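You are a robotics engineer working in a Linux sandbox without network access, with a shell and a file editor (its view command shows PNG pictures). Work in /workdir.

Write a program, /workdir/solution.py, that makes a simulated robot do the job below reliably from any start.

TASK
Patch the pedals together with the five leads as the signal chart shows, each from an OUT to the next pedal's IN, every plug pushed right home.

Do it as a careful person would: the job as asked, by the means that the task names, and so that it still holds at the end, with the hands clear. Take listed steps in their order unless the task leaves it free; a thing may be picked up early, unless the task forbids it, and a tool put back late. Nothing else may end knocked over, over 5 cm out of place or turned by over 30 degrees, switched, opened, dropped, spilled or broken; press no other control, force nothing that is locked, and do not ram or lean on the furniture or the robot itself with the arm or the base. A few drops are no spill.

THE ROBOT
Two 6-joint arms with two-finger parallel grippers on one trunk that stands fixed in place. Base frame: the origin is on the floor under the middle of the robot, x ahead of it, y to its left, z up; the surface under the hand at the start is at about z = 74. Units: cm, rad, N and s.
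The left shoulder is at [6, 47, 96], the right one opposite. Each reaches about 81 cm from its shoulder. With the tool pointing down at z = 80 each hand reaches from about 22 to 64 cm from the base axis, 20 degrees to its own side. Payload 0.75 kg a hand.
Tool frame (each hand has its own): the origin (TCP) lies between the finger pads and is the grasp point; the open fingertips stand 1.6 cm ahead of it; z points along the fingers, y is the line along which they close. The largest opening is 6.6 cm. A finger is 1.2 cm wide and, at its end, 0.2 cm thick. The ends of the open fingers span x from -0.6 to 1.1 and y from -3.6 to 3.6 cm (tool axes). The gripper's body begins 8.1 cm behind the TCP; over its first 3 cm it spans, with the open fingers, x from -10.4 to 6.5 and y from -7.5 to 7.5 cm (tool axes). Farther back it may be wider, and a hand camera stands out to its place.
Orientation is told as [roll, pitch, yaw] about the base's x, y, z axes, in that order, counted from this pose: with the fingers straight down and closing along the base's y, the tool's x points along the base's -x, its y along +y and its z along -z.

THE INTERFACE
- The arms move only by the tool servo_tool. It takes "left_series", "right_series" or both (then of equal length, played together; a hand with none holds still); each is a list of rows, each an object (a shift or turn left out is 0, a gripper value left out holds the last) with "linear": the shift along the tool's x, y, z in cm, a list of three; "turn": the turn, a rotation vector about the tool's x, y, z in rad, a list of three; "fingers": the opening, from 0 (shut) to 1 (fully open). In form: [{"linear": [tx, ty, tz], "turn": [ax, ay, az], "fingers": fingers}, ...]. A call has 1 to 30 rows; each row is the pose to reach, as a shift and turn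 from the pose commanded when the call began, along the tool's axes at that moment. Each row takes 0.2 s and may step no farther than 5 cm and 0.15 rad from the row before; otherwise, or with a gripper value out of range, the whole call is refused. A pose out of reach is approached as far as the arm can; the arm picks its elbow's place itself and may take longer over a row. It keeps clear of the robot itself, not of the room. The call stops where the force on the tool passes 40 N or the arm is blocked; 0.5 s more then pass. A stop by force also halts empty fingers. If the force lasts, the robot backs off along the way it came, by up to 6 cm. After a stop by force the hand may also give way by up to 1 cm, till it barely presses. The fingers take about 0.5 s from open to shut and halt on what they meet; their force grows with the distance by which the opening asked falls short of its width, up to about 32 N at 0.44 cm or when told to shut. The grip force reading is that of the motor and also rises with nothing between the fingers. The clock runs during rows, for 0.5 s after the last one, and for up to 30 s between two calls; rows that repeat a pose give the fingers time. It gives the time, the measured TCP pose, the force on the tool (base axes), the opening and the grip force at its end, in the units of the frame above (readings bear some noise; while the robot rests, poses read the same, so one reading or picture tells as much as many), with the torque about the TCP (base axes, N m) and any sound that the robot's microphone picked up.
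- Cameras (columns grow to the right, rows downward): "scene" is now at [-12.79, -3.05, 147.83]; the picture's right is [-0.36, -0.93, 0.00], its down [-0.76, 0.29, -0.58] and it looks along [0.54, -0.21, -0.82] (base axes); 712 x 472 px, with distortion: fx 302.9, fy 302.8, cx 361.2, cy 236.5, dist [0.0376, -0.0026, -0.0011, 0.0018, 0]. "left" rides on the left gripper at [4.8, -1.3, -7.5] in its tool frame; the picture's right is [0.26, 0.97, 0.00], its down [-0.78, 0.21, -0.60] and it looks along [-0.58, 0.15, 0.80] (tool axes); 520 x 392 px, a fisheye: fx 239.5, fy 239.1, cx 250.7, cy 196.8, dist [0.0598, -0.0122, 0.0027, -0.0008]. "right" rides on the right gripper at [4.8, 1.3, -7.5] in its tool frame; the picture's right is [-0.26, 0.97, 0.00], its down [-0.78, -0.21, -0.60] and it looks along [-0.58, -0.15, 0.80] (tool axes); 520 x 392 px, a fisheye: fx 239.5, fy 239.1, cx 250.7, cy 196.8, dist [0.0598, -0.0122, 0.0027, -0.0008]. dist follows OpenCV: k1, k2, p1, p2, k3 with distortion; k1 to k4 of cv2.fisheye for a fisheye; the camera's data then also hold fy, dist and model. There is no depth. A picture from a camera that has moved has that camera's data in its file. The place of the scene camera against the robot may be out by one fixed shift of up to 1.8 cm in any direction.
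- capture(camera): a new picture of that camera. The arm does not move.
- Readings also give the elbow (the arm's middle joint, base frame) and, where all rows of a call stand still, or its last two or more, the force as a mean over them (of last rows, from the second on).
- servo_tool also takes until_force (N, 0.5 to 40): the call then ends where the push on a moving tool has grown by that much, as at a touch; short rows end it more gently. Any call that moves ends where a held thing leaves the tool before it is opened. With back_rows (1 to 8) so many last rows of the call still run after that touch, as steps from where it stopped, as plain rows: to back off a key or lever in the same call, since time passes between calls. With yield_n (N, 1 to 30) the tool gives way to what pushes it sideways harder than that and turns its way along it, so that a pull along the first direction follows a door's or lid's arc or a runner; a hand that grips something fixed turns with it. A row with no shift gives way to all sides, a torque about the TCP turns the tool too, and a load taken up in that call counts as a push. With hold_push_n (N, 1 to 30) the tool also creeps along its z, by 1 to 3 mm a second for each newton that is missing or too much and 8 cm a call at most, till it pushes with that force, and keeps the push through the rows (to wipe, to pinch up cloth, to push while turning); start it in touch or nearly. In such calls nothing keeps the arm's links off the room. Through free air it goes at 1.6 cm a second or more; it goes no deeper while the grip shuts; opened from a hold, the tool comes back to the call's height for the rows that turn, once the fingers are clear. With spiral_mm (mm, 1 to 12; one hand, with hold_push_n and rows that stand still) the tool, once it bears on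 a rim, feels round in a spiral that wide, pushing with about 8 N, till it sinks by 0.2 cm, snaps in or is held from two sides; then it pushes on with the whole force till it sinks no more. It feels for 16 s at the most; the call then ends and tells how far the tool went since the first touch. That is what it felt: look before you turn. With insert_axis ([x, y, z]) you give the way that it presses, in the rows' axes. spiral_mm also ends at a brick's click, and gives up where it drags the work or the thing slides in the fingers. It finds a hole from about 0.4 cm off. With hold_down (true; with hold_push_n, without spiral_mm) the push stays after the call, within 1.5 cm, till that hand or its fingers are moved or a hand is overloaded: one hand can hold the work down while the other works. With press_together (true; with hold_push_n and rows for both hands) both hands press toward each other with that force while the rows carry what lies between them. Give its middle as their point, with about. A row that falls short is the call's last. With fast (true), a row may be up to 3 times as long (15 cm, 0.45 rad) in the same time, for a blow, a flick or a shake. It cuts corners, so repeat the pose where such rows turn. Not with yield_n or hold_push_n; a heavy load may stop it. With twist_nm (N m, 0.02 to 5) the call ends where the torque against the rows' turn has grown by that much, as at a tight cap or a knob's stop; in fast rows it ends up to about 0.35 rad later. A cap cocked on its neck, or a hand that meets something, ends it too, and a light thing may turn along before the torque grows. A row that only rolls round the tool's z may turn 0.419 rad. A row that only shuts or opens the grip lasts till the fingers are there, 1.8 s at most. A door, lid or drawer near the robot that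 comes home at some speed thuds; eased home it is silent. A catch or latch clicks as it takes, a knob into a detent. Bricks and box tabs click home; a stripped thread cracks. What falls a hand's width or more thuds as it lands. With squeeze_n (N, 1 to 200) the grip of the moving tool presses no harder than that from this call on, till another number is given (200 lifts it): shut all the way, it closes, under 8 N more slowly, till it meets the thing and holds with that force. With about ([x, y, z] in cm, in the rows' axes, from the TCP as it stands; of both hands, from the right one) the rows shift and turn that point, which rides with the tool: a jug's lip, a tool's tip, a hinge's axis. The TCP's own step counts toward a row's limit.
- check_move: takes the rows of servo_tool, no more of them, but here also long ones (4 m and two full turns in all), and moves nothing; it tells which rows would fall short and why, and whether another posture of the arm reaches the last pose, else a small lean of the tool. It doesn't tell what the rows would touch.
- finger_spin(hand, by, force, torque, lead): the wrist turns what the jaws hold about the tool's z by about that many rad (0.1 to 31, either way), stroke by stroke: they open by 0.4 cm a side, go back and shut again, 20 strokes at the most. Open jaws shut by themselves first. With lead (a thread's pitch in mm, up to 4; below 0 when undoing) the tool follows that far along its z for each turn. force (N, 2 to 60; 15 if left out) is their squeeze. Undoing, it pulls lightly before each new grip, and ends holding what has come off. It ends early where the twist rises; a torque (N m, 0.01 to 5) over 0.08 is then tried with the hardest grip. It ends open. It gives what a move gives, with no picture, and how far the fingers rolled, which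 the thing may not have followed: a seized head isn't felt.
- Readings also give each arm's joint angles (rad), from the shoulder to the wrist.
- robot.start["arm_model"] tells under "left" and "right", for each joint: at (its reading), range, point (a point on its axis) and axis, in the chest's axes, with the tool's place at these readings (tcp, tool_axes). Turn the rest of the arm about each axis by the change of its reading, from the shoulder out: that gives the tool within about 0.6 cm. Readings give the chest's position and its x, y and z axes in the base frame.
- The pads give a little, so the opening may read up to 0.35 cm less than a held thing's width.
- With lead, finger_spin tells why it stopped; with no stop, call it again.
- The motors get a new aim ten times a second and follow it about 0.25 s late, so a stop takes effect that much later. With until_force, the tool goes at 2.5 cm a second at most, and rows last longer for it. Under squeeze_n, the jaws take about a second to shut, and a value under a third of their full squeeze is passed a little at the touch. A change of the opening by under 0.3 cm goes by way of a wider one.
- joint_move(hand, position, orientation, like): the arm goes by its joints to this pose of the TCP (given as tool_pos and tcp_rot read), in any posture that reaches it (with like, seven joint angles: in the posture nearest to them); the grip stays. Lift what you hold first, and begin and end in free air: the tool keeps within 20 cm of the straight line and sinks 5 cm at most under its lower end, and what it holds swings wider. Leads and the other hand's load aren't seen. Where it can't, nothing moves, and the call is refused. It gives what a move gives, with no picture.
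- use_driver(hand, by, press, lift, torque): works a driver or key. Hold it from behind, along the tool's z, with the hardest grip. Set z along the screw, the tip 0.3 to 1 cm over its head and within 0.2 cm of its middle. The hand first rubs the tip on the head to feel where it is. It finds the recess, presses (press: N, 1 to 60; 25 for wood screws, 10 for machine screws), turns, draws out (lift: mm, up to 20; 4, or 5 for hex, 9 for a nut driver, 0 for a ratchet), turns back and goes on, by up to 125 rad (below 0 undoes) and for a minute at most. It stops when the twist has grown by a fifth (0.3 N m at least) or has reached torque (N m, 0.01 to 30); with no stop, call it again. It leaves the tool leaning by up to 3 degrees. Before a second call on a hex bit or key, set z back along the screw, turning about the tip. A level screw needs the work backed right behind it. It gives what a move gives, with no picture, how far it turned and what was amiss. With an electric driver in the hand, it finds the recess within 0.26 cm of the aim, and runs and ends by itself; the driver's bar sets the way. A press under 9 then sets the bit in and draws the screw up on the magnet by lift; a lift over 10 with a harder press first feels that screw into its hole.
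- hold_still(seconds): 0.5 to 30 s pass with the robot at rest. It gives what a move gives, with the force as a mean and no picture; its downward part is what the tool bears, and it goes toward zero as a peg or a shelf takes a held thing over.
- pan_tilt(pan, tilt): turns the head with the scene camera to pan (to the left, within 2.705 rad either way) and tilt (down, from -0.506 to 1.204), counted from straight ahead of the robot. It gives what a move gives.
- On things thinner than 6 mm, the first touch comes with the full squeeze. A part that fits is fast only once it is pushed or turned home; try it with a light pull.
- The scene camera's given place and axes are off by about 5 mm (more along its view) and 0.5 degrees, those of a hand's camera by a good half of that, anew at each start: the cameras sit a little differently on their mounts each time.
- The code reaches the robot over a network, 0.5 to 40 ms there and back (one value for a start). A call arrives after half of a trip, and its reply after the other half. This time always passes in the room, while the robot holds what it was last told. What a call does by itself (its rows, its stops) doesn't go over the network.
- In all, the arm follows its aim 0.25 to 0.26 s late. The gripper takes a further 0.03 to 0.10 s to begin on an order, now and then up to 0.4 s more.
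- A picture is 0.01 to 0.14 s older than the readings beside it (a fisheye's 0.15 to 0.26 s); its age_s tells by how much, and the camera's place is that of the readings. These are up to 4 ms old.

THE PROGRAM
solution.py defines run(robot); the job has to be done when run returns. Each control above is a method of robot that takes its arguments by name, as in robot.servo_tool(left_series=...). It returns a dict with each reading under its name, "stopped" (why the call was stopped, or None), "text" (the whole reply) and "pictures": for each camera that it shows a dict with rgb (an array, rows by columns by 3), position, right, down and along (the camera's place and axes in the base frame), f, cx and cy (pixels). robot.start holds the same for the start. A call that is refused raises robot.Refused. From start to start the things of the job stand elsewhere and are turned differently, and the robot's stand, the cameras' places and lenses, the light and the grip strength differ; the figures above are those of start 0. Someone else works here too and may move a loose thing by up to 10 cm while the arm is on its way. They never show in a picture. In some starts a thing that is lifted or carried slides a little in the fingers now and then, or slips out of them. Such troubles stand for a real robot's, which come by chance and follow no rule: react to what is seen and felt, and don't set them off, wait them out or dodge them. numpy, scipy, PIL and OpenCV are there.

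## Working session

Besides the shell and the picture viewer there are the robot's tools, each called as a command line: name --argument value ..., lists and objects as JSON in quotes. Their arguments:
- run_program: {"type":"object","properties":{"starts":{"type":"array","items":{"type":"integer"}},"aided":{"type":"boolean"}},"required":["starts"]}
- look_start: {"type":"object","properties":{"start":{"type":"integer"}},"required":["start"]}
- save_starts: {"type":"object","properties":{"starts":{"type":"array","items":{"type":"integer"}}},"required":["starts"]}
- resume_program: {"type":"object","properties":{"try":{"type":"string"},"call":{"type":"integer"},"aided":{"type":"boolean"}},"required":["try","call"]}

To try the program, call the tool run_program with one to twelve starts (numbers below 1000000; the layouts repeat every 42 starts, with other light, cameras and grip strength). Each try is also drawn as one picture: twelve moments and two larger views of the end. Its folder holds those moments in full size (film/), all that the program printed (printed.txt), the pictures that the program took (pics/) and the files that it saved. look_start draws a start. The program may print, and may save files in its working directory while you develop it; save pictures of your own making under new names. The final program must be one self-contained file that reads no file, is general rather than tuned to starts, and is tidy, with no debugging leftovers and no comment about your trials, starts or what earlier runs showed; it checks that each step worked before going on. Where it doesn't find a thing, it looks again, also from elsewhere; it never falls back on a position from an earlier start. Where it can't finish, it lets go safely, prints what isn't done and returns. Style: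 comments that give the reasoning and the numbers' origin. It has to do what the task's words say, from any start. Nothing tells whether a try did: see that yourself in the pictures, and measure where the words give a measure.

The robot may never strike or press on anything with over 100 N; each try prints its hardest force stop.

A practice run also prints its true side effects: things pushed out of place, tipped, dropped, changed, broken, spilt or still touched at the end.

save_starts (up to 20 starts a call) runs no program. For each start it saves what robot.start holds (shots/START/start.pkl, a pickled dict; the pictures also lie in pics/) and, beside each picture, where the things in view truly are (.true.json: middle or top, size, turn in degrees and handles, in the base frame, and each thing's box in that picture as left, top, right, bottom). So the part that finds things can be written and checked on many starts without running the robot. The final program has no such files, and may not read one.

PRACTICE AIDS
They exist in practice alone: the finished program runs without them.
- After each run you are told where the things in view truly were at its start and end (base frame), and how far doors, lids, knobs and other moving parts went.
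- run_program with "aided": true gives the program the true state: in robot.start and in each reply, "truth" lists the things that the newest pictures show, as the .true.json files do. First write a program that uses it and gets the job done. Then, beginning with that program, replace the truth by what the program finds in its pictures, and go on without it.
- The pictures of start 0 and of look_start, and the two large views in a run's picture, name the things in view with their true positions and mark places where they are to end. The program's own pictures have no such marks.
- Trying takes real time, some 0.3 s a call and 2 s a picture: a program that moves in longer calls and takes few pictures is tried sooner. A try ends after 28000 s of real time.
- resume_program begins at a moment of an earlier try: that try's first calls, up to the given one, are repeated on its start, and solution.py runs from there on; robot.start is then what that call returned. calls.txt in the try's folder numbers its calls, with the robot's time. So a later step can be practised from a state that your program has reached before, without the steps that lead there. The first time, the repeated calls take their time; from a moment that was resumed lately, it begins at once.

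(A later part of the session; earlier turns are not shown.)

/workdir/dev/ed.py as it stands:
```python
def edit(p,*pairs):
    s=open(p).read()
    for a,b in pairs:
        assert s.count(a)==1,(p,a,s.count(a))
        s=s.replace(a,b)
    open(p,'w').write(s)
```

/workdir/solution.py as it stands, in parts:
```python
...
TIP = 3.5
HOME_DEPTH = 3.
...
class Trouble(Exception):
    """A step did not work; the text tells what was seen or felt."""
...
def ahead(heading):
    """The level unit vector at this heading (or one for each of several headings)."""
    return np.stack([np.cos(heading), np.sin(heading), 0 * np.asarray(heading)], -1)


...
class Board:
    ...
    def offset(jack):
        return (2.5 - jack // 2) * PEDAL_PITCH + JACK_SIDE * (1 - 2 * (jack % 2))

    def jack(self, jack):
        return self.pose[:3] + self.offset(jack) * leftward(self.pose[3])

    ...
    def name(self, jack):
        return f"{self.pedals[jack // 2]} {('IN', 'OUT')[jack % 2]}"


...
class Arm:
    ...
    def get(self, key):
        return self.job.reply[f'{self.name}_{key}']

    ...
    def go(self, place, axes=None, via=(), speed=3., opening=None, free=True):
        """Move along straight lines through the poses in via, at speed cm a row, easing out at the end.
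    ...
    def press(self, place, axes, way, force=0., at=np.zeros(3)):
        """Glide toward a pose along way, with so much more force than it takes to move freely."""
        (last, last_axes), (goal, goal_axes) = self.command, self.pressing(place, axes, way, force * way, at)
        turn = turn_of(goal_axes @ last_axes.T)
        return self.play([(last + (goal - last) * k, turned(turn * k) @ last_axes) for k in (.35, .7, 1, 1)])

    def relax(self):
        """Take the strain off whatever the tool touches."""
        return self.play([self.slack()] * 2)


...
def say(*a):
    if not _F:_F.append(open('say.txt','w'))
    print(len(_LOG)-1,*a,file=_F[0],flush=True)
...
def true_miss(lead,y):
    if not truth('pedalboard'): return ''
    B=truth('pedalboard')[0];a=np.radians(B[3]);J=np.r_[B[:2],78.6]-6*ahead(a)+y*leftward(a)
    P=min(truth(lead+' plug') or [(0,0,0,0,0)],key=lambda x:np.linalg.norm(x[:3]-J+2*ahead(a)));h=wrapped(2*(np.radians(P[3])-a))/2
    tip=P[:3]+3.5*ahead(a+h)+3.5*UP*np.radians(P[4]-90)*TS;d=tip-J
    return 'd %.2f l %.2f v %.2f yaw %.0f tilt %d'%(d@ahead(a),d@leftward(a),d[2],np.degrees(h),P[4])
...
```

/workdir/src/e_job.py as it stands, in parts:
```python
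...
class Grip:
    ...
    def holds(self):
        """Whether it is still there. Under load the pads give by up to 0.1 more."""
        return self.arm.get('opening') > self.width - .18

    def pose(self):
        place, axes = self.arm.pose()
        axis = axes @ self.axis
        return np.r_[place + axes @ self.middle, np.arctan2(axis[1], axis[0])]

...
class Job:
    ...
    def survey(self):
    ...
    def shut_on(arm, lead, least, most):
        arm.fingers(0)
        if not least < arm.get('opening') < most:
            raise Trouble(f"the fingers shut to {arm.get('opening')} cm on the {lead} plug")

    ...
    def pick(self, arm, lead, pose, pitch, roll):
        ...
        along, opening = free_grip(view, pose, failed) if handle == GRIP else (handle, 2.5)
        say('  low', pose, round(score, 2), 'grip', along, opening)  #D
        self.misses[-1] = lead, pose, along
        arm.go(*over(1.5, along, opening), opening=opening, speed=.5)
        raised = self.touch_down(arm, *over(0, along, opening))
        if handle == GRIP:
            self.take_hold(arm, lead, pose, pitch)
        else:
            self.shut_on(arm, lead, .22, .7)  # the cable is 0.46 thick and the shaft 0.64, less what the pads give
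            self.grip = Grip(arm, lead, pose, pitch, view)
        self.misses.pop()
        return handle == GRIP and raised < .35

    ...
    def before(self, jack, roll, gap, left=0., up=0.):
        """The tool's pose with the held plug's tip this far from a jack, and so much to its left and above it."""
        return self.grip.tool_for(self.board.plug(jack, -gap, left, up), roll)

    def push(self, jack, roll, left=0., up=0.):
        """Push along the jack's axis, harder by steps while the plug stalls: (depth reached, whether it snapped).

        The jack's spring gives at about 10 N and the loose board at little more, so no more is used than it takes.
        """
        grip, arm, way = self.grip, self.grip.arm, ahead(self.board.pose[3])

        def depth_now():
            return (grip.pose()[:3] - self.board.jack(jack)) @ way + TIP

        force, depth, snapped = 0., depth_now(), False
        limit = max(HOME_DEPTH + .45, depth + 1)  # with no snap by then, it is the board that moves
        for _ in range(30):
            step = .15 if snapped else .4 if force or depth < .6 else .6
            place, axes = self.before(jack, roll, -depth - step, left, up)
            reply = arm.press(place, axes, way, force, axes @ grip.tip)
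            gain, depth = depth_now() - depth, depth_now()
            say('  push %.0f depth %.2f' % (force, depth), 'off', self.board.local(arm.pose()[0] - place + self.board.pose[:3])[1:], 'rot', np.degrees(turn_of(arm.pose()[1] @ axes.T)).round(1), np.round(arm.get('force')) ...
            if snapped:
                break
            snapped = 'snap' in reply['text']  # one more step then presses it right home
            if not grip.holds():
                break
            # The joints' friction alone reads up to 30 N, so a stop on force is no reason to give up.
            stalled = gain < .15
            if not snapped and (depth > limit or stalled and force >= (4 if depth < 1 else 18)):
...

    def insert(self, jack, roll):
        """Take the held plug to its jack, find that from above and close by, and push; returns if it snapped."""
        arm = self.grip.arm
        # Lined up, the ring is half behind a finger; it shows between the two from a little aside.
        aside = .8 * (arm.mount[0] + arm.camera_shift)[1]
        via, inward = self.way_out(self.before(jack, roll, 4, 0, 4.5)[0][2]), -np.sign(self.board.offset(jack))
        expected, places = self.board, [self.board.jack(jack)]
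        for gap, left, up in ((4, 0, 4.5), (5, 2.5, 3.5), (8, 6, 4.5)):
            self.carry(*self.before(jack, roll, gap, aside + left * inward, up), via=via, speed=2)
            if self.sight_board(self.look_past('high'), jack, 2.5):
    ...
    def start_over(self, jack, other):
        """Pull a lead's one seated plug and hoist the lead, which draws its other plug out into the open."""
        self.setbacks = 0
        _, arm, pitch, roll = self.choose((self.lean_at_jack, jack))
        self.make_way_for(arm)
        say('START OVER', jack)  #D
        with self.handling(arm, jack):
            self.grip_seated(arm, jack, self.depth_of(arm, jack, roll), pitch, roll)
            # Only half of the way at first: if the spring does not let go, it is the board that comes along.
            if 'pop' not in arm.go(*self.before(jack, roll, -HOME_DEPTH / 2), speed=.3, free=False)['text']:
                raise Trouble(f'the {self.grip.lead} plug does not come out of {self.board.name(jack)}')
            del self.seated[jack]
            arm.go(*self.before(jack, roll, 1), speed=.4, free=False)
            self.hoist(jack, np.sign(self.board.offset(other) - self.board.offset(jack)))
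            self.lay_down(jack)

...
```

```bash
cd /workdir && python3 - <<'EOF'
exec(open('dev/ed.py').read())
edit('src/e_job.py',
('''        return self.arm.get('opening') > self.width - .18
''','''        return self.arm.get('opening') > max(self.width - .18, self.width / 2)
'''),
('''            self.shut_on(arm, lead, .22, .7)  # the cable is 0.46 thick and the shaft 0.64, less what the pads give
''','''            self.shut_on(arm, lead, .12, .7)  # the cable is 0.46 thick and the shaft 0.64, less what the pads give
'''),
('''    def push(self, jack, roll, left=0., up=0.):
''','''    def tip_depth(self, jack):
        return (self.grip.pose()[:3] - self.board.jack(jack)) @ ahead(self.board.pose[3]) + TIP

    def push(self, jack, roll, left=0., up=0.):
'''),
('''        grip, arm, way = self.grip, self.grip.arm, ahead(self.board.pose[3])

        def depth_now():
            return (grip.pose()[:3] - self.board.jack(jack)) @ way + TIP

        force, depth, snapped = 0., depth_now(), False
''','''        grip, arm, way = self.grip, self.grip.arm, ahead(self.board.pose[3])
        force, depth, snapped = 0., self.tip_depth(jack), False
'''),
('''            gain, depth = depth_now() - depth, depth_now()
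''','''            gain = self.tip_depth(jack) - depth
            depth += gain
'''),
('''    def insert(self, jack, roll):
''','''    def pull(self, jack, roll):
        """Draw the held plug out of its jack, harder by steps while it stalls."""
        grip, way, force, popped = self.grip, -ahead(self.board.pose[3]), 0., False
        # The spring lets go with a pop in the first half of the way. If it doesn't, it is the board that moves.
        while not popped and force <= 18 and grip.holds() and self.tip_depth(jack) > -.5:
            depth = self.tip_depth(jack)
            place, axes = self.before(jack, roll, .4 - depth)
            popped = 'pop' in grip.arm.press(place, axes, way, force, axes @ grip.tip)['text']
            say('  pull %.0f depth %.2f' % (force, self.tip_depth(jack)), np.round(grip.arm.get('force')), 'TRUE', true_miss(grip.lead, self.board.offset(jack)))  #D
            force += 2 * (self.tip_depth(jack) > depth - .15)
        grip.arm.relax()
        if not popped:
            raise Trouble(f'the {grip.lead} plug does not come out of {self.board.name(jack)}')
        del self.seated[jack]
        grip.arm.go(*self.before(jack, roll, 1), speed=.4, free=False)

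    def insert(self, jack, roll):
'''),
('''            # Only half of the way at first: if the spring does not let go, it is the board that comes along.
            if 'pop' not in arm.go(*self.before(jack, roll, -HOME_DEPTH / 2), speed=.3, free=False)['text']:
                raise Trouble(f'the {self.grip.lead} plug does not come out of {self.board.name(jack)}')
            del self.seated[jack]
            arm.go(*self.before(jack, roll, 1), speed=.4, free=False)
''','''            self.pull(jack, roll)
'''))
EOF
cat > dev/over.py <<'EOF'

# practice only: start over once after the first plug, then stop
_step=Job.step;_st={'n':0}
class _Done(BaseException): pass
def _faulty_step(self):
    if _st['n']==0 and len(self.seated)==1: _st['n']=1;self.setbacks=5;say('FAULT over')
    elif _st['n']==1: _st['n']=2;self.survey();self.seated={};self.links=[];return
    return _step(self)
Job.step=_faulty_step
EOF
sh dev/build.sh dev/over.py; python3 -c "import ast;ast.parse(open('solution.py').read())"
```

```text
(no output)
```

run_program --starts '[305,306,297,299]' --aided true

```text
start 305: the program ran to its end; ended at 189 s after 109 calls; force stops 0; side effects: none; picture: runs/029_start305/film.png
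truly, at the start (base frame, cm): red patch lead middle [19.0, 45.3, 74.3]; red plug middle [30.7, 42.3, 74.6], turned -117.0 degrees; red plug middle [28.4, 37.6, 74.6], turned -117.0 degrees; yellow patch lead middle [18.5, 25.8, 74.3]; yellow plug middle [30.3, 28.0, 74.6], turned -92.0 degrees; yellow plug middle [30.2, 22.8, 74.6], turned -92.0 degrees; blue patch lead middle [23.4, 10.3, 74.3]; blue plug middle [34.5, 15.0, 74.6], turned -80.0 degrees; blue plug middle [35.6, 10.0, 74.6], turned -78.0 degrees; white patch lead middle [21.0, 7.9, 74.5]; white plug middle [32.4, 3.6, 74.6], turned -124.0 degrees; white plug middle [29.1, -1.0, 74.6], turned -122.0 degrees; green patch lead middle [22.7, -7.7, 74.3]; green plug middle [34.0, -12.0, 74.6], turned -123.0 degrees; green plug middle [31.1, -16.4, 74.6], turned -123.0 degrees; pedalboard middle [51.3, 17.8, 78.5], turned -93.0 degrees
truly, at the end (base frame, cm): red patch lead middle [19.0, 45.3, 74.3]; red plug middle [30.7, 42.3, 74.6], turned -117.0 degrees; red plug middle [28.4, 37.6, 74.6], turned -117.0 degrees; yellow patch lead middle [18.5, 25.8, 74.3]; yellow plug middle [30.3, 28.0, 74.6], turned -92.0 degrees; yellow plug middle [30.2, 22.8, 74.6], turned -92.0 degrees; blue patch lead middle [23.4, 10.6, 74.3]; blue plug middle [34.5, 15.0, 74.6], turned -80.0 degrees; blue plug middle [35.6, 10.0, 74.6], turned -81.0 degrees; white patch lead middle [23.2, 7.3, 74.7]; white plug middle [36.5, 5.7, 74.7], turned -106.0 degrees; white plug middle [28.5, -4.2, 74.6], turned -138.0 degrees; green patch lead middle [22.7, -7.7, 74.3]; green plug middle [34.0, -12.0, 74.6], turned -123.0 degrees; green plug middle [31.1, -16.4, 74.6], turned -123.0 degrees; valve holder middle [36.5, -70.4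, 75.3], turned -90.0 degrees
All five leads are patched, and every plug was seen right home.
0 troubles

start 306: the program ran to its end; ended at 172 s after 105 calls; force stops 0; side effects: none; picture: runs/029_start306/film.png
truly, at the start (base frame, cm): red patch lead middle [23.5, 17.8, 74.3]; red plug middle [33.1, 25.2, 74.6], turned -65.0 degrees; red plug middle [35.3, 20.4, 74.6], turned -65.0 degrees; yellow patch lead middle [20.5, 5.4, 74.5]; yellow plug middle [31.0, 11.6, 74.6], turned -69.0 degrees; yellow plug middle [32.2, 7.4, 74.7], turned -69.0 degrees; blue patch lead middle [23.3, 1.8, 74.3]; blue plug middle [35.6, 1.9, 74.6], turned -101.0 degrees; blue plug middle [34.1, -3.0, 74.6], turned -99.0 degrees; white patch lead middle [24.9, -12.4, 74.3]; white plug middle [36.9, -11.3, 74.6], turned -97.0 degrees; white plug middle [36.3, -16.4, 74.6], turned -97.0 degrees; green patch lead middle [22.1, -35.6, 74.3]; green plug middle [33.3, -31.1, 74.6], turned -80.0 degrees; green plug middle [34.2, -36.3, 74.6], turned -80.0 degrees; pedalboard middle [49.6, -2.7, 78.5], turned -90.0 degrees
truly, at the end (base frame, cm): red patch lead middle [23.5, 17.8, 74.3]; red plug middle [33.1, 25.2, 74.6], turned -65.0 degrees; red plug middle [35.3, 20.4, 74.6], turned -65.0 degrees; yellow patch lead middle [20.5, 5.4, 74.5]; yellow plug middle [31.0, 11.6, 74.6], turned -69.0 degrees; yellow plug middle [32.2, 7.4, 74.7], turned -69.0 degrees; blue patch lead middle [23.3, 1.8, 74.3]; blue plug middle [35.6, 1.9, 74.6], turned -101.0 degrees; blue plug middle [34.1, -3.0, 74.6], turned -99.0 degrees; white patch lead middle [19.0, -18.3, 74.3]; white plug middle [27.3, -7.8, 74.6], turned -48.0 degrees; white plug middle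 [31.8, -20.8, 74.6], turned -88.0 degrees; green patch lead middle [22.1, -35.6, 74.3]; green plug middle [33.3, -31.1, 74.6], turned -80.0 degrees; green plug middle [34.2, -36.3, 74.6], turned -80.0 degrees; scrap tray middle [31.5, 75.3, 75.5], turned -90.0 degrees
All five leads are patched, and every plug was seen right home.
0 troubles

start 297: the program ran to its end; ended at 188 s after 111 calls; force stops 0; side effects: none; picture: runs/029_start297/film.png
truly, at the start (base frame, cm): red patch lead middle [19.0, 38.3, 74.3]; red plug middle [30.5, 34.7, 74.6], turned -120.0 degrees; red plug middle [27.9, 30.2, 74.6], turned -120.0 degrees; yellow patch lead middle [20.5, 19.3, 74.3]; yellow plug middle [32.5, 20.7, 74.6], turned -96.0 degrees; yellow plug middle [31.9, 15.5, 74.6], turned -96.0 degrees; blue patch lead middle [22.9, 10.1, 74.3]; blue plug middle [35.0, 10.0, 74.6], turned -103.0 degrees; blue plug middle [33.9, 4.9, 74.6], turned -103.0 degrees; white patch lead middle [22.2, -10.5, 74.5]; white plug middle [31.3, -2.6, 74.6], turned -60.0 degrees; white plug middle [33.8, -7.0, 74.6], turned -62.0 degrees; green patch lead middle [24.1, -16.4, 74.3]; green plug middle [36.1, -16.6, 74.6], turned -101.0 degrees; green plug middle [34.9, -21.7, 74.6], turned -103.0 degrees; pedalboard middle [48.6, 12.6, 78.5], turned -90.0 degrees
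truly, at the end (base frame, cm): red patch lead middle [19.0, 38.3, 74.3]; red plug middle [30.5, 34.7, 74.6], turned -120.0 degrees; red plug middle [27.9, 30.2, 74.6], turned -120.0 degrees; yellow patch lead middle [20.5, 19.3, 74.3]; yellow plug middle [32.5, 20.7, 74.6], turned -96.0 degrees; yellow plug middle [31.9, 15.5, 74.6], turned -96.0 degrees; blue patch lead middle [22.8, 9.8, 74.3]; blue plug middle [35.0, 10.0, 74.6], turned -103.0 degrees; blue plug middle [33.8, 4.8, 74.6], turned -99.0 degrees; white patch lead middle [18.6, -5.9, 74.4]; white plug middle [28.1, 4.2, 75.0], turned -50.0 degrees; white plug middle [30.5, -9.2, 74.7], turned -88.0 degrees; green patch lead middle [24.0, -16.7, 74.3]; green plug middle [36.1, -16.6, 74.6], turned -101.0 degrees; green plug middle [34.9, -21.7, 74.6], turned -103.0 degrees; valve holder middle [36.5, -75.4, 75.3], turned -90.0 degrees
All five leads are patched, and every plug was seen right home.
0 troubles

start 299: the program ran to its end; ended at 176 s after 104 calls; force stops 0; side effects: none; picture: runs/029_start299/film.png
truly, at the start (base frame, cm): red patch lead middle [33.7, 42.5, 74.3]; red plug middle [45.5, 39.6, 74.6], turned -116.0 degrees; red plug middle [43.2, 35.0, 74.6], turned -116.0 degrees; yellow patch lead middle [27.6, 16.2, 74.3]; yellow plug middle [39.0, 20.2, 74.6], turned -83.0 degrees; yellow plug middle [39.6, 15.0, 74.6], turned -83.0 degrees; blue patch lead middle [34.8, 9.1, 74.3]; blue plug middle [46.8, 7.6, 74.6], turned -110.0 degrees; blue plug middle [45.1, 2.7, 74.6], turned -110.0 degrees; white patch lead middle [34.0, -9.9, 74.3]; white plug middle [45.4, -6.0, 74.6], turned -83.0 degrees; white plug middle [46.1, -11.2, 74.6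], turned -83.0 degrees; green patch lead middle [32.0, -20.6, 74.3]; green plug middle [43.2, -16.3, 74.6], turned -81.0 degrees; green plug middle [44.0, -21.4, 74.6], turned -81.0 degrees; pedalboard middle [59.7, 6.8, 78.5], turned -89.0 degrees
truly, at the end (base frame, cm): red patch lead middle [33.7, 42.5, 74.3]; red plug middle [45.5, 39.6, 74.6], turned -116.0 degrees; red plug middle [43.2, 35.0, 74.6], turned -116.0 degrees; yellow patch lead middle [31.0, 13.1, 74.6]; yellow plug middle [32.9, 26.7, 74.6], turned -24.0 degrees; yellow plug middle [45.4, 13.6, 74.7], turned -78.0 degrees; blue patch lead middle [34.8, 9.0, 74.3]; blue plug middle [46.8, 7.6, 74.6], turned -109.0 degrees; blue plug middle [45.1, 2.7, 74.6], turned -110.0 degrees; white patch lead middle [34.0, -9.9, 74.3]; white plug middle [45.4, -6.0, 74.6], turned -83.0 degrees; white plug middle [46.1, -11.2, 74.6], turned -83.0 degrees; green patch lead middle [32.0, -20.6, 74.3]; green plug middle [43.2, -16.3, 74.6], turned -81.0 degrees; green plug middle [44.0, -21.4, 74.6], turned -81.0 degrees; valve holder middle [46.5, -75.4, 75.3], turned -90.0 degrees
All five leads are patched, and every plug was seen right home.
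0 troubles
```

```bash
cd /workdir && for r in runs/029_*; do echo $r; grep "pull\|pop\|TROUBLE\|board 0\|START OVER" $r/say.txt | cut -c1-140; done
```

```text
runs/029_start297
27 board 0.94 [0. 0. 0. 0.] [(48.6, 12.6, 78.5, 0.0, 0)]
28 board 0.94 [0. 0. 0. 0.] [(48.6, 12.6, 78.5, 0.0, 0)]
85 board 0.94 [-0.01 -0.01  0.   -0.  ] [(48.6, 12.6, 78.5, 0.0, 0)]
85 START OVER 11
91   pull 0 depth 3.19 [17. 14. -9.] TRUE d 3.10 l 0.00 v -0.06 yaw 0 tilt 91
92   pull 2 depth 3.17 [ 15.   8. -10.] TRUE d 3.10 l 0.06 v -0.06 yaw 1 tilt 91
93   pull 4 depth 3.07 [ 20.  14. -10.] TRUE d 2.90 l 0.06 v 0.00 yaw 1 tilt 90
94   pull 6 depth 2.73 [14.  5. -8.] TRUE d 2.60 l 0.06 v 0.00 yaw 1 tilt 90
95   pull 6 depth 2.68 [20. 11. -8.] TRUE d 2.60 l 0.06 v 0.00 yaw 1 tilt 90
96   pull 8 depth 2.24 [21. 13. -5.] TRUE d 2.10 l 0.06 v 0.00 yaw 1 tilt 90
97      | heard: pop
97   pull 8 depth 1.19 [ 8.  9. -3.] TRUE d 1.10 l 0.00 v -0.22 yaw 0 tilt 92
110 board 0.94 [ 0.  0.  0. -0.] [(48.6, 12.6, 78.5, 0.0, 0)]
111 board 0.94 [ 0.  0.  0. -0.] [(48.6, 12.6, 78.5, 0.0, 0)]
runs/029_start299
27 board 0.95 [0. 0. 0. 0.] [(59.7, 6.8, 78.5, 1.0, 0)]
28 board 0.95 [0. 0. 0. 0.] [(59.7, 6.8, 78.5, 1.0, 0)]
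77 board 0.95 [-0.01 -0.01  0.    0.  ] [(59.7, 6.8, 78.5, 1.0, 0)]
77 START OVER 5
83   pull 0 depth 3.10 [ 18. -13.  -7.] TRUE d 2.95 l -0.02 v -0.06 yaw 1 tilt 91
84   pull 2 depth 3.08 [ 23. -16.  -7.] TRUE d 2.95 l -0.02 v -0.06 yaw 1 tilt 91
85   pull 4 depth 3.02 [ 18. -10.  -8.] TRUE d 2.95 l -0.09 v -0.06 yaw 0 tilt 91
86   pull 6 depth 2.68 [ 25. -16.  -6.] TRUE d 2.55 l -0.08 v -0.06 yaw 0 tilt 91
87   pull 6 depth 2.48 [ 25. -16.  -5.] TRUE d 2.35 l -0.07 v -0.06 yaw 0 tilt 91
88   pull 6 depth 2.21 [ 26. -14.  -5.] TRUE d 2.15 l -0.07 v -0.06 yaw 0 tilt 91
89   pull 6 depth 1.63 [ 18. -11.  -4.] TRUE d 1.44 l -0.16 v 0.00 yaw 0 tilt 90
90      | heard: pop
90   pull 6 depth 0.86 [14. -9. -2.] TRUE d 0.74 l -0.09 v -0.16 yaw 1 tilt 91
103 board 0.95 [ 0.01  0.01  0.   -0.  ] [(59.7, 6.8, 78.5, 1.0, 0)]
104 board 0.95 [ 0.01  0.01  0.   -0.  ] [(59.7, 6.8, 78.5, 1.0, 0)]
runs/029_start305
27 board 0.94 [0. 0. 0. 0.] [(51.3, 17.8, 78.5, -3.0, 0)]
28 board 0.94 [0. 0. 0. 0.] [(51.3, 17.8, 78.5, -3.0, 0)]
81 board 0.95 [-0.01 -0.01  0.    0.  ] [(51.3, 17.8, 78.5, -3.0, 0)]
81 START OVER 7
87   pull 0 depth 3.19 [ 18. -15.  -9.] TRUE d 3.03 l -0.05 v -0.06 yaw 0 tilt 91
88   pull 2 depth 3.17 [ 12.  -6. -10.] TRUE d 3.03 l -0.05 v -0.06 yaw 0 tilt 91
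89   pull 4 depth 3.10 [ 20. -14.  -8.] TRUE d 2.93 l -0.11 v 0.00 yaw -1 tilt 90
90   pull 6 depth 2.84 [15. -7. -8.] TRUE d 2.62 l 0.03 v 0.00 yaw 0 tilt 90
91   pull 6 depth 2.65 [ 21. -14.  -7.] TRUE d 2.52 l 0.03 v 0.00 yaw 0 tilt 90
92   pull 6 depth 2.50 [ 22. -14.  -8.] TRUE d 2.32 l 0.02 v 0.00 yaw 0 tilt 90
93   pull 6 depth 2.33 [ 21. -15.  -8.] TRUE d 2.12 l 0.01 v 0.00 yaw 0 tilt 90
94   pull 6 depth 1.95 [14. -8. -4.] TRUE d 1.73 l -0.02 v 0.00 yaw 0 tilt 90
95      | heard: pop
95   pull 6 depth 1.31 [11. -9. -4.] TRUE d 1.13 l -0.05 v -0.16 yaw 0 tilt 91
108 board 0.94 [-0.01  0.01  0.    0.  ] [(51.3, 17.8, 78.5, -3.0, 0)]
109 board 0.94 [-0.01  0.01  0.    0.  ] [(51.3, 17.8, 78.5, -3.0, 0)]
runs/029_start306
27 board 0.94 [0. 0. 0. 0.] [(49.6, -2.7, 78.5, 0.0, 0)]
28 board 0.95 [0. 0. 0. 0.] [(49.6, -2.7, 78.5, 0.0, 0)]
78 board 0.94 [ 0.02 -0.01  0.    0.  ] [(49.7, -2.7, 78.5, 0.0, 0)]
78 START OVER 10
84   pull 0 depth 3.07 [ 15.   9. -10.] TRUE d 3.00 l 0.00 v -0.22 yaw 0 tilt 92
85   pull 2 depth 3.07 [ 16.   7. -12.] TRUE d 3.00 l 0.00 v -0.06 yaw 0 tilt 91
86   pull 4 depth 3.05 [22. 11. -9.] TRUE d 3.00 l -0.10 v -0.06 yaw 0 tilt 91
87   pull 6 depth 2.92 [20.  7. -8.] TRUE d 2.80 l 0.00 v -0.06 yaw 0 tilt 91
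88   pull 8 depth 2.64 [21.  8. -7.] TRUE d 2.60 l 0.00 v -0.06 yaw 0 tilt 91
89   pull 8 depth 2.27 [21.  9. -7.] TRUE d 2.20 l -0.10 v -0.06 yaw 0 tilt 91
90   pull 8 depth 1.67 [14.  6. -6.] TRUE d 1.60 l 0.00 v 0.00 yaw 0 tilt 90
91      | heard: pop
91   pull 8 depth 0.84 [12.  8. -3.] TRUE d 0.70 l 0.00 v -0.16 yaw 0 tilt 91
104 board 0.94 [ 0.03 -0.02  0.    0.  ] [(49.7, -2.7, 78.5, 0.0, 0)]
105 board 0.94 [ 0.03 -0.02  0.    0.  ] [(49.7, -2.7, 78.5, 0.0, 0)]
```

```bash
cd /workdir && python3 - <<'EOF'
exec(open('dev/ed.py').read())
edit('src/e_job.py',
('''        # The spring lets go with a pop in the first half of the way. If it doesn't, it is the board that moves.
        while not popped and force <= 18 and grip.holds() and self.tip_depth(jack) > -.5:
''','''        # The spring lets go with a pop about half way out. If it doesn't, it is the board that moves.
        while not popped and force <= 18 and grip.holds() and self.tip_depth(jack) > .5:
'''))
EOF
sh dev/build.sh dev/faults.py
```

```text
(no output)
```

run_program --starts '[306,305,297,299,296,319,295,327]' --aided true

```text
start 306: the program ran to its end; ended at 1557 s after 942 calls; force stops 0; side effects: none; picture: runs/030_start306/film.png
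truly, at the start (base frame, cm): red patch lead middle [23.5, 17.8, 74.3]; red plug middle [33.1, 25.2, 74.6], turned -65.0 degrees; red plug middle [35.3, 20.4, 74.6], turned -65.0 degrees; yellow patch lead middle [20.5, 5.4, 74.5]; yellow plug middle [31.0, 11.6, 74.6], turned -69.0 degrees; yellow plug middle [32.2, 7.4, 74.7], turned -69.0 degrees; blue patch lead middle [23.3, 1.8, 74.3]; blue plug middle [35.6, 1.9, 74.6], turned -101.0 degrees; blue plug middle [34.1, -3.0, 74.6], turned -99.0 degrees; white patch lead middle [24.9, -12.4, 74.3]; white plug middle [36.9, -11.3, 74.6], turned -97.0 degrees; white plug middle [36.3, -16.4, 74.6], turned -97.0 degrees; green patch lead middle [22.1, -35.6, 74.3]; green plug middle [33.3, -31.1, 74.6], turned -80.0 degrees; green plug middle [34.2, -36.3, 74.6], turned -80.0 degrees; pedalboard middle [49.6, -2.7, 78.5], turned -90.0 degrees
truly, at the end (base frame, cm): red patch lead middle [33.4, 1.9, 77.4]; red plug middle [43.2, -5.5, 78.6], turned -90.0 degrees; red plug middle [43.1, 9.2, 78.6], turned -89.0 degrees; yellow patch lead middle [32.1, 6.4, 76.4]; yellow plug middle [43.1, 12.8, 78.6], turned -90.0 degrees; yellow plug middle [43.2, 0.1, 78.6], turned -90.0 degrees; blue patch lead middle [32.1, 10.8, 76.9]; blue plug middle [43.1, 18.4, 78.6], turned -89.0 degrees; blue plug middle [43.2, 3.7, 78.6], turned -90.0 degrees; white patch lead middle [32.2, -16.6, 76.8]; white plug middle [43.2, -9.2, 78.6], turned -90.0 degrees; white plug middle [43.2, -23.9, 78.6], turned -90.0 degrees; green patch lead middle [31.9, -21.1, 77.0]; green plug middle [43.2, -14.8, 78.6], turned -90.0 degrees; green plug middle [43.2, -27.5, 78.6], turned -90.0 degrees; scrap tray middle [31.5, 75.3, 75.5],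 turned -90.0 degrees
All five leads are patched, and every plug was seen right home.
10 troubles

start 305: the program ran to its end; ended at 1096 s after 692 calls; force stops 0; side effects: none; picture: runs/030_start305/film.png
truly, at the start (base frame, cm): red patch lead middle [19.0, 45.3, 74.3]; red plug middle [30.7, 42.3, 74.6], turned -117.0 degrees; red plug middle [28.4, 37.6, 74.6], turned -117.0 degrees; yellow patch lead middle [18.5, 25.8, 74.3]; yellow plug middle [30.3, 28.0, 74.6], turned -92.0 degrees; yellow plug middle [30.2, 22.8, 74.6], turned -92.0 degrees; blue patch lead middle [23.4, 10.3, 74.3]; blue plug middle [34.5, 15.0, 74.6], turned -80.0 degrees; blue plug middle [35.6, 10.0, 74.6], turned -78.0 degrees; white patch lead middle [21.0, 7.9, 74.5]; white plug middle [32.4, 3.6, 74.6], turned -124.0 degrees; white plug middle [29.1, -1.0, 74.6], turned -122.0 degrees; green patch lead middle [22.7, -7.7, 74.3]; green plug middle [34.0, -12.0, 74.6], turned -123.0 degrees; green plug middle [31.1, -16.4, 74.6], turned -123.0 degrees; pedalboard middle [51.3, 17.8, 78.5], turned -93.0 degrees
truly, at the end (base frame, cm): red patch lead middle [35.9, 33.0, 77.1]; red plug middle [47.7, 39.5, 78.6], turned -95.0 degrees; red plug middle [46.3, 24.8, 78.6], turned -95.0 degrees; yellow patch lead middle [35.3, 23.9, 76.7]; yellow plug middle [46.8, 30.3, 78.6], turned -94.0 degrees; yellow plug middle [45.6, 15.6, 78.6], turned -95.0 degrees; blue patch lead middle [33.9, 5.7, 76.5]; blue plug middle [45.3, 12.0, 78.6], turned -95.0 degrees; blue plug middle [44.1, -2.7, 78.6], turned -95.0 degrees; white patch lead middle [35.5, 28.5, 76.8]; white plug middle [47.1, 33.9, 78.6], turned -95.0 degrees; white plug middle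 [46.1, 21.2, 78.6], turned -95.0 degrees; green patch lead middle [33.1, 1.0, 77.1]; green plug middle [44.9, 6.4, 78.6], turned -95.0 degrees; green plug middle [43.8, -6.3, 78.6], turned -95.0 degrees; valve holder middle [36.5, -70.4, 75.3], turned -90.0 degrees
All five leads are patched, and every plug was seen right home.
4 troubles

start 297: the program ran to its end; ended at 1211 s after 782 calls; force stops 0; side effects: none; picture: runs/030_start297/film.png
truly, at the start (base frame, cm): red patch lead middle [19.0, 38.3, 74.3]; red plug middle [30.5, 34.7, 74.6], turned -120.0 degrees; red plug middle [27.9, 30.2, 74.6], turned -120.0 degrees; yellow patch lead middle [20.5, 19.3, 74.3]; yellow plug middle [32.5, 20.7, 74.6], turned -96.0 degrees; yellow plug middle [31.9, 15.5, 74.6], turned -96.0 degrees; blue patch lead middle [22.9, 10.1, 74.3]; blue plug middle [35.0, 10.0, 74.6], turned -103.0 degrees; blue plug middle [33.9, 4.9, 74.6], turned -103.0 degrees; white patch lead middle [22.2, -10.5, 74.5]; white plug middle [31.3, -2.6, 74.6], turned -60.0 degrees; white plug middle [33.8, -7.0, 74.6], turned -62.0 degrees; green patch lead middle [24.1, -16.4, 74.3]; green plug middle [36.1, -16.6, 74.6], turned -101.0 degrees; green plug middle [34.9, -21.7, 74.6], turned -103.0 degrees; pedalboard middle [48.6, 12.6, 78.5], turned -90.0 degrees
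truly, at the end (base frame, cm): red patch lead middle [31.5, 26.5, 77.0]; red plug middle [42.6, 33.9, 78.6], turned -90.0 degrees; red plug middle [42.6, 19.1, 78.6], turned -91.0 degrees; yellow patch lead middle [31.5, 22.2, 76.6]; yellow plug middle [42.6, 28.3, 78.6], turned -90.0 degrees; yellow plug middle [42.5, 15.5, 78.6], turned -91.0 degrees; blue patch lead middle [31.6, 17.7, 76.5]; blue plug middle [42.6, 24.7, 78.6], turned -90.0 degrees; blue plug middle [42.5, 9.9, 78.6], turned -91.0 degrees; white patch lead middle [31.3, -5.8, 76.5]; white plug middle [42.4, 0.7, 78.6], turned -90.0 degrees; white plug middle [42.3, -12.1, 78.6], turned -91.0 degrees; green patch lead middle [31.4, -1.2, 76.9]; green plug middle [42.5, 6.3, 78.6], turned -90.0 degrees; green plug middle [42.3, -8.5, 78.6], turned -91.0 degrees; valve holder middle [36.5, -75.4, 75.3], turned -90.0 degrees
All five leads are patched, and every plug was seen right home.
6 troubles

start 299: the program ran to its end; ended at 1440 s after 871 calls; force stops 1, the hardest at 40 N; side effects: none; picture: runs/030_start299/film.png
truly, at the start (base frame, cm): red patch lead middle [33.7, 42.5, 74.3]; red plug middle [45.5, 39.6, 74.6], turned -116.0 degrees; red plug middle [43.2, 35.0, 74.6], turned -116.0 degrees; yellow patch lead middle [27.6, 16.2, 74.3]; yellow plug middle [39.0, 20.2, 74.6], turned -83.0 degrees; yellow plug middle [39.6, 15.0, 74.6], turned -83.0 degrees; blue patch lead middle [34.8, 9.1, 74.3]; blue plug middle [46.8, 7.6, 74.6], turned -110.0 degrees; blue plug middle [45.1, 2.7, 74.6], turned -110.0 degrees; white patch lead middle [34.0, -9.9, 74.3]; white plug middle [45.4, -6.0, 74.6], turned -83.0 degrees; white plug middle [46.1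, -11.2, 74.6], turned -83.0 degrees; green patch lead middle [32.0, -20.6, 74.3]; green plug middle [43.2, -16.3, 74.6], turned -81.0 degrees; green plug middle [44.0, -21.4, 74.6], turned -81.0 degrees; pedalboard middle [59.7, 6.8, 78.5], turned -89.0 degrees
truly, at the end (base frame, cm): red patch lead middle [41.9, 20.0, 76.8]; red plug middle [52.7, 27.8, 78.6], turned -88.0 degrees; red plug middle [53.1, 13.0, 78.6], turned -89.0 degrees; yellow patch lead middle [42.3, 15.2, 75.9]; yellow plug middle [52.8, 22.2, 78.6], turned -88.0 degrees; yellow plug middle [53.2, 9.4, 78.6], turned -88.0 degrees; blue patch lead middle [42.1, 11.0, 76.7]; blue plug middle [52.9, 18.6, 78.6], turned -88.0 degrees; blue plug middle [53.3, 3.8, 78.6], turned -89.0 degrees; white patch lead middle [42.5, -7.6, 77.0]; white plug middle [53.4, 0.2, 78.6], turned -88.0 degrees; white plug middle [53.8, -14.6, 78.6], turned -89.0 degrees; green patch lead middle [42.4, -12.0, 77.1]; green plug middle [53.6, -5.4, 78.6], turned -88.0 degrees; green plug middle [53.9, -18.2, 78.6], turned -89.0 degrees; valve holder middle [46.5, -75.4, 75.3], turned -90.0 degrees
All five leads are patched, and every plug was seen right home.
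8 troubles

start 296: the program ran to its end; ended at 1519 s after 782 calls; force stops 6, the hardest at 40 N; side effects: none; picture: runs/030_start296/film.png
truly, at the start (base frame, cm): red patch lead middle [23.4, 32.1, 74.3]; red plug middle [35.3, 29.9, 74.6], turned -113.0 degrees; red plug middle [33.2, 25.1, 74.6], turned -113.0 degrees; yellow patch lead middle [24.4, 12.2, 74.3]; yellow plug middle [34.5, 18.8, 74.6], turned -69.0 degrees; yellow plug middle [36.4, 13.9, 74.6], turned -69.0 degrees; blue patch lead middle [28.1, 1.3, 74.4]; blue plug middle [38.9, 7.0, 74.6], turned -74.0 degrees; blue plug middle [40.1, 2.0, 74.6], turned -74.0 degrees; white patch lead middle [33.2, -3.5, 74.5]; white plug middle [44.1, -8.3, 74.6], turned -125.0 degrees; white plug middle [42.1, -11.5, 74.6], turned -120.0 degrees; green patch lead middle [32.6, -27.3, 74.3]; green plug middle [44.6, -26.0, 74.6], turned -96.0 degrees; green plug middle [44.0, -31.2, 74.6], turned -96.0 degrees; pedalboard middle [57.2, 0.3, 78.5], turned -91.0 degrees
truly, at the end (base frame, cm): red patch lead middle [23.4, 32.1, 74.3]; red plug middle [35.3, 29.9, 74.6], turned -113.0 degrees; red plug middle [33.2, 25.1, 74.6], turned -113.0 degrees; yellow patch lead middle [24.1, 12.4, 74.3]; yellow plug middle [33.7, 19.4, 74.6], turned -70.0 degrees; yellow plug middle [36.5, 13.9, 74.6], turned -71.0 degrees; blue patch lead middle [39.9, 5.3, 76.5]; blue plug middle [51.0, 12.4, 78.6], turned -91.0 degrees; blue plug middle [50.7, -2.4, 78.6], turned -91.0 degrees; white patch lead middle [40.9, -13.0, 76.8]; white plug middle [50.6, -6.0, 78.6], turned 89.0 degrees; white plug middle [50.4, -20.8, 78.6], turned 88.0 degrees; green patch lead middle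 [39.2, -10.5, 77.3]; green plug middle [49.6, -14.5, 74.9], turned -117.0 degrees; green plug middle [50.5, -11.6, 78.6], turned -92.0 degrees; valve holder middle [41.5, -80.4, 75.3], turned -90.0 degrees
Not done: the right arm was stopped: stopped in row 5 (right hand): the force on the tool passed its limit at 40 N (the readings are from after the stop); the commanded pose is now the measured one. Jacks without their plug: TUNER OUT, CHORUS IN, CHORUS OUT, FUZZ IN, ECHO OUT.

start 319: the program ran to its end; ended at 1312 s after 793 calls; force stops 0; side effects: none; picture: runs/030_start319/film.png
truly, at the start (base frame, cm): red patch lead middle [21.2, 9.9, 74.4]; red plug middle [32.9, 13.5, 74.6], turned -86.0 degrees; red plug middle [33.1, 8.1, 74.7], turned -85.0 degrees; yellow patch lead middle [30.4, 7.2, 74.3]; yellow plug middle [42.1, 10.1, 74.6], turned -89.0 degrees; yellow plug middle [42.2, 4.9, 74.6], turned -89.0 degrees; blue patch lead middle [28.4, -10.8, 74.5]; blue plug middle [37.9, -3.2, 74.6], turned -62.0 degrees; blue plug middle [40.1, -7.7, 74.7], turned -63.0 degrees; white patch lead middle [28.7, -14.4, 74.5]; white plug middle [41.4, -15.3, 74.6], turned -105.0 degrees; white plug middle [38.6, -20.4, 74.6], turned -104.0 degrees; green patch lead middle [21.2, -34.1, 74.3]; green plug middle [32.3, -29.4, 74.6], turned -79.0 degrees; green plug middle [33.3, -34.5, 74.6], turned -79.0 degrees; pedalboard middle [54.7, -1.9, 78.5], turned -88.0 degrees
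truly, at the end (base frame, cm): red patch lead middle [36.8, 6.8, 76.5]; red plug middle [47.7, 13.5, 78.6], turned -88.0 degrees; red plug middle [48.1, 0.7, 78.6], turned -89.0 degrees; yellow patch lead middle [37.3, 2.2, 77.1]; yellow plug middle [47.8, 9.9, 78.6], turned -88.0 degrees; yellow plug middle [48.3, -4.9, 78.6], turned -88.0 degrees; blue patch lead middle [37.7, -16.0, 76.5]; blue plug middle [48.4, -8.5, 78.6], turned -88.0 degrees; blue plug middle [48.9, -23.3, 78.6], turned -89.0 degrees; white patch lead middle [36.8, 11.4, 76.7]; white plug middle [47.5, 19.1, 78.6], turned -88.0 degrees; white plug middle [48.0, 4.3, 78.6], turned -88.0 degrees; green patch lead middle [37.5, -20.8, 77.1]; green plug middle [48.6, -14.1, 78.6], turned -88.0 degrees; green plug middle [49.0, -26.9, 78.6], turned -88.0 degrees; scrap tray middle [36.5, 75.3, 75.5], turned -90.0 degrees
All five leads are patched, and every plug was seen right home.
4 troubles

start 295: the program ran to its end; ended at 1201 s after 761 calls; force stops 0; side effects: none; picture: runs/030_start295/film.png
truly, at the start (base frame, cm): red patch lead middle [20.5, 34.0, 74.3]; red plug middle [31.3, 39.6, 74.6], turned -75.0 degrees; red plug middle [32.6, 34.6, 74.6], turned -75.0 degrees; yellow patch lead middle [25.0, 24.5, 74.3]; yellow plug middle [37.1, 24.1, 74.6], turned -104.0 degrees; yellow plug middle [35.8, 19.1, 74.6], turned -104.0 degrees; blue patch lead middle [22.2, 3.2, 74.5]; blue plug middle [31.7, 10.6, 74.6], turned -64.0 degrees; blue plug middle [33.9, 5.9, 74.6], turned -64.0 degrees; white patch lead middle [19.9, 0.4, 74.4]; white plug middle [31.9, 0.9, 74.6], turned -98.0 degrees; white plug middle [31.1, -4.3, 74.6], turned -101.0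 degrees; green patch lead middle [24.8, -20.2, 74.3]; green plug middle [33.6, -11.9, 74.6], turned -59.0 degrees; green plug middle [36.3, -16.4, 74.6], turned -59.0 degrees; pedalboard middle [49.6, 11.5, 78.5], turned -92.0 degrees
truly, at the end (base frame, cm): red patch lead middle [32.6, 25.9, 77.0]; red plug middle [44.0, 32.9, 78.6], turned -92.0 degrees; red plug middle [43.4, 18.2, 78.6], turned -92.0 degrees; yellow patch lead middle [32.5, 20.7, 76.3]; yellow plug middle [43.7, 27.3, 78.6], turned -92.0 degrees; yellow plug middle [43.2, 14.6, 78.6], turned -93.0 degrees; blue patch lead middle [32.3, 16.9, 76.8]; blue plug middle [43.6, 23.7, 78.6], turned -92.0 degrees; blue plug middle [43.0, 9.0, 78.6], turned -93.0 degrees; white patch lead middle [31.7, -1.5, 76.5]; white plug middle [42.8, 5.4, 78.6], turned -92.0 degrees; white plug middle [42.2, -9.4, 78.6], turned -93.0 degrees; green patch lead middle [31.2, -6.1, 76.6]; green plug middle [42.6, -0.2, 78.6], turned -92.0 degrees; green plug middle [42.1, -13.0, 78.6], turned -93.0 degrees; valve holder middle [36.5, -75.4, 75.3], turned -90.0 degrees
All five leads are patched, and every plug was seen right home.
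5 troubles

start 327: the program ran to its end; ended at 1755 s after 1056 calls; force stops 0; side effects: none; picture: runs/030_start327/film.png
truly, at the start (base frame, cm): red patch lead middle [22.2, 14.3, 74.5]; red plug middle [31.7, 21.9, 74.6], turned -64.0 degrees; red plug middle [34.1, 17.1, 74.6], turned -63.0 degrees; yellow patch lead middle [19.3, 11.4, 74.4]; yellow plug middle [31.3, 9.7, 74.6], turned -110.0 degrees; yellow plug middle [29.4, 4.8, 74.6], turned -109.0 degrees; blue patch lead middle [24.9, -4.0, 74.3]; blue plug middle [36.3, 0.0, 74.6], turned -83.0 degrees; blue plug middle [37.0, -5.2, 74.6], turned -83.0 degrees; white patch lead middle [24.8, -11.6, 74.3]; white plug middle [36.8, -9.9, 74.6], turned -94.0 degrees; white plug middle [36.4, -15.1, 74.6], turned -94.0 degrees; green patch lead middle [24.4, -36.6, 74.3]; green plug middle [33.3, -28.4, 74.6], turned -60.0 degrees; green plug middle [36.0, -32.9, 74.6], turned -59.0 degrees; pedalboard middle [49.0, -4.7, 78.5], turned -90.0 degrees
truly, at the end (base frame, cm): red patch lead middle [32.5, -0.7, 76.9]; red plug middle [43.2, 6.9, 78.6], turned -88.0 degrees; red plug middle [43.8, -7.9, 78.6], turned -88.0 degrees; yellow patch lead middle [32.3, 7.9, 76.8]; yellow plug middle [42.9, 16.1, 78.6], turned -87.0 degrees; yellow plug middle [43.5, 1.3, 78.6], turned -88.0 degrees; blue patch lead middle [32.2, 3.7, 76.6]; blue plug middle [43.1, 10.5, 78.6], turned -87.0 degrees; blue plug middle [43.6, -2.3, 78.6], turned -88.0 degrees; white patch lead middle [34.9, -19.3, 76.7]; white plug middle [44.5, -26.3, 78.6], turned -88.0 degrees; white plug middle [43.9, -11.5, 78.6], turned -87.0 degrees; green patch lead middle [33.2, -23.7, 77.0];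 green plug middle [44.1, -17.1, 78.6], turned -87.0 degrees; green plug middle [44.6, -29.9, 78.6], turned -88.0 degrees; scrap tray middle [31.5, 75.3, 75.5], turned -90.0 degrees
All five leads are patched, and every plug was seen right home.
11 troubles
```

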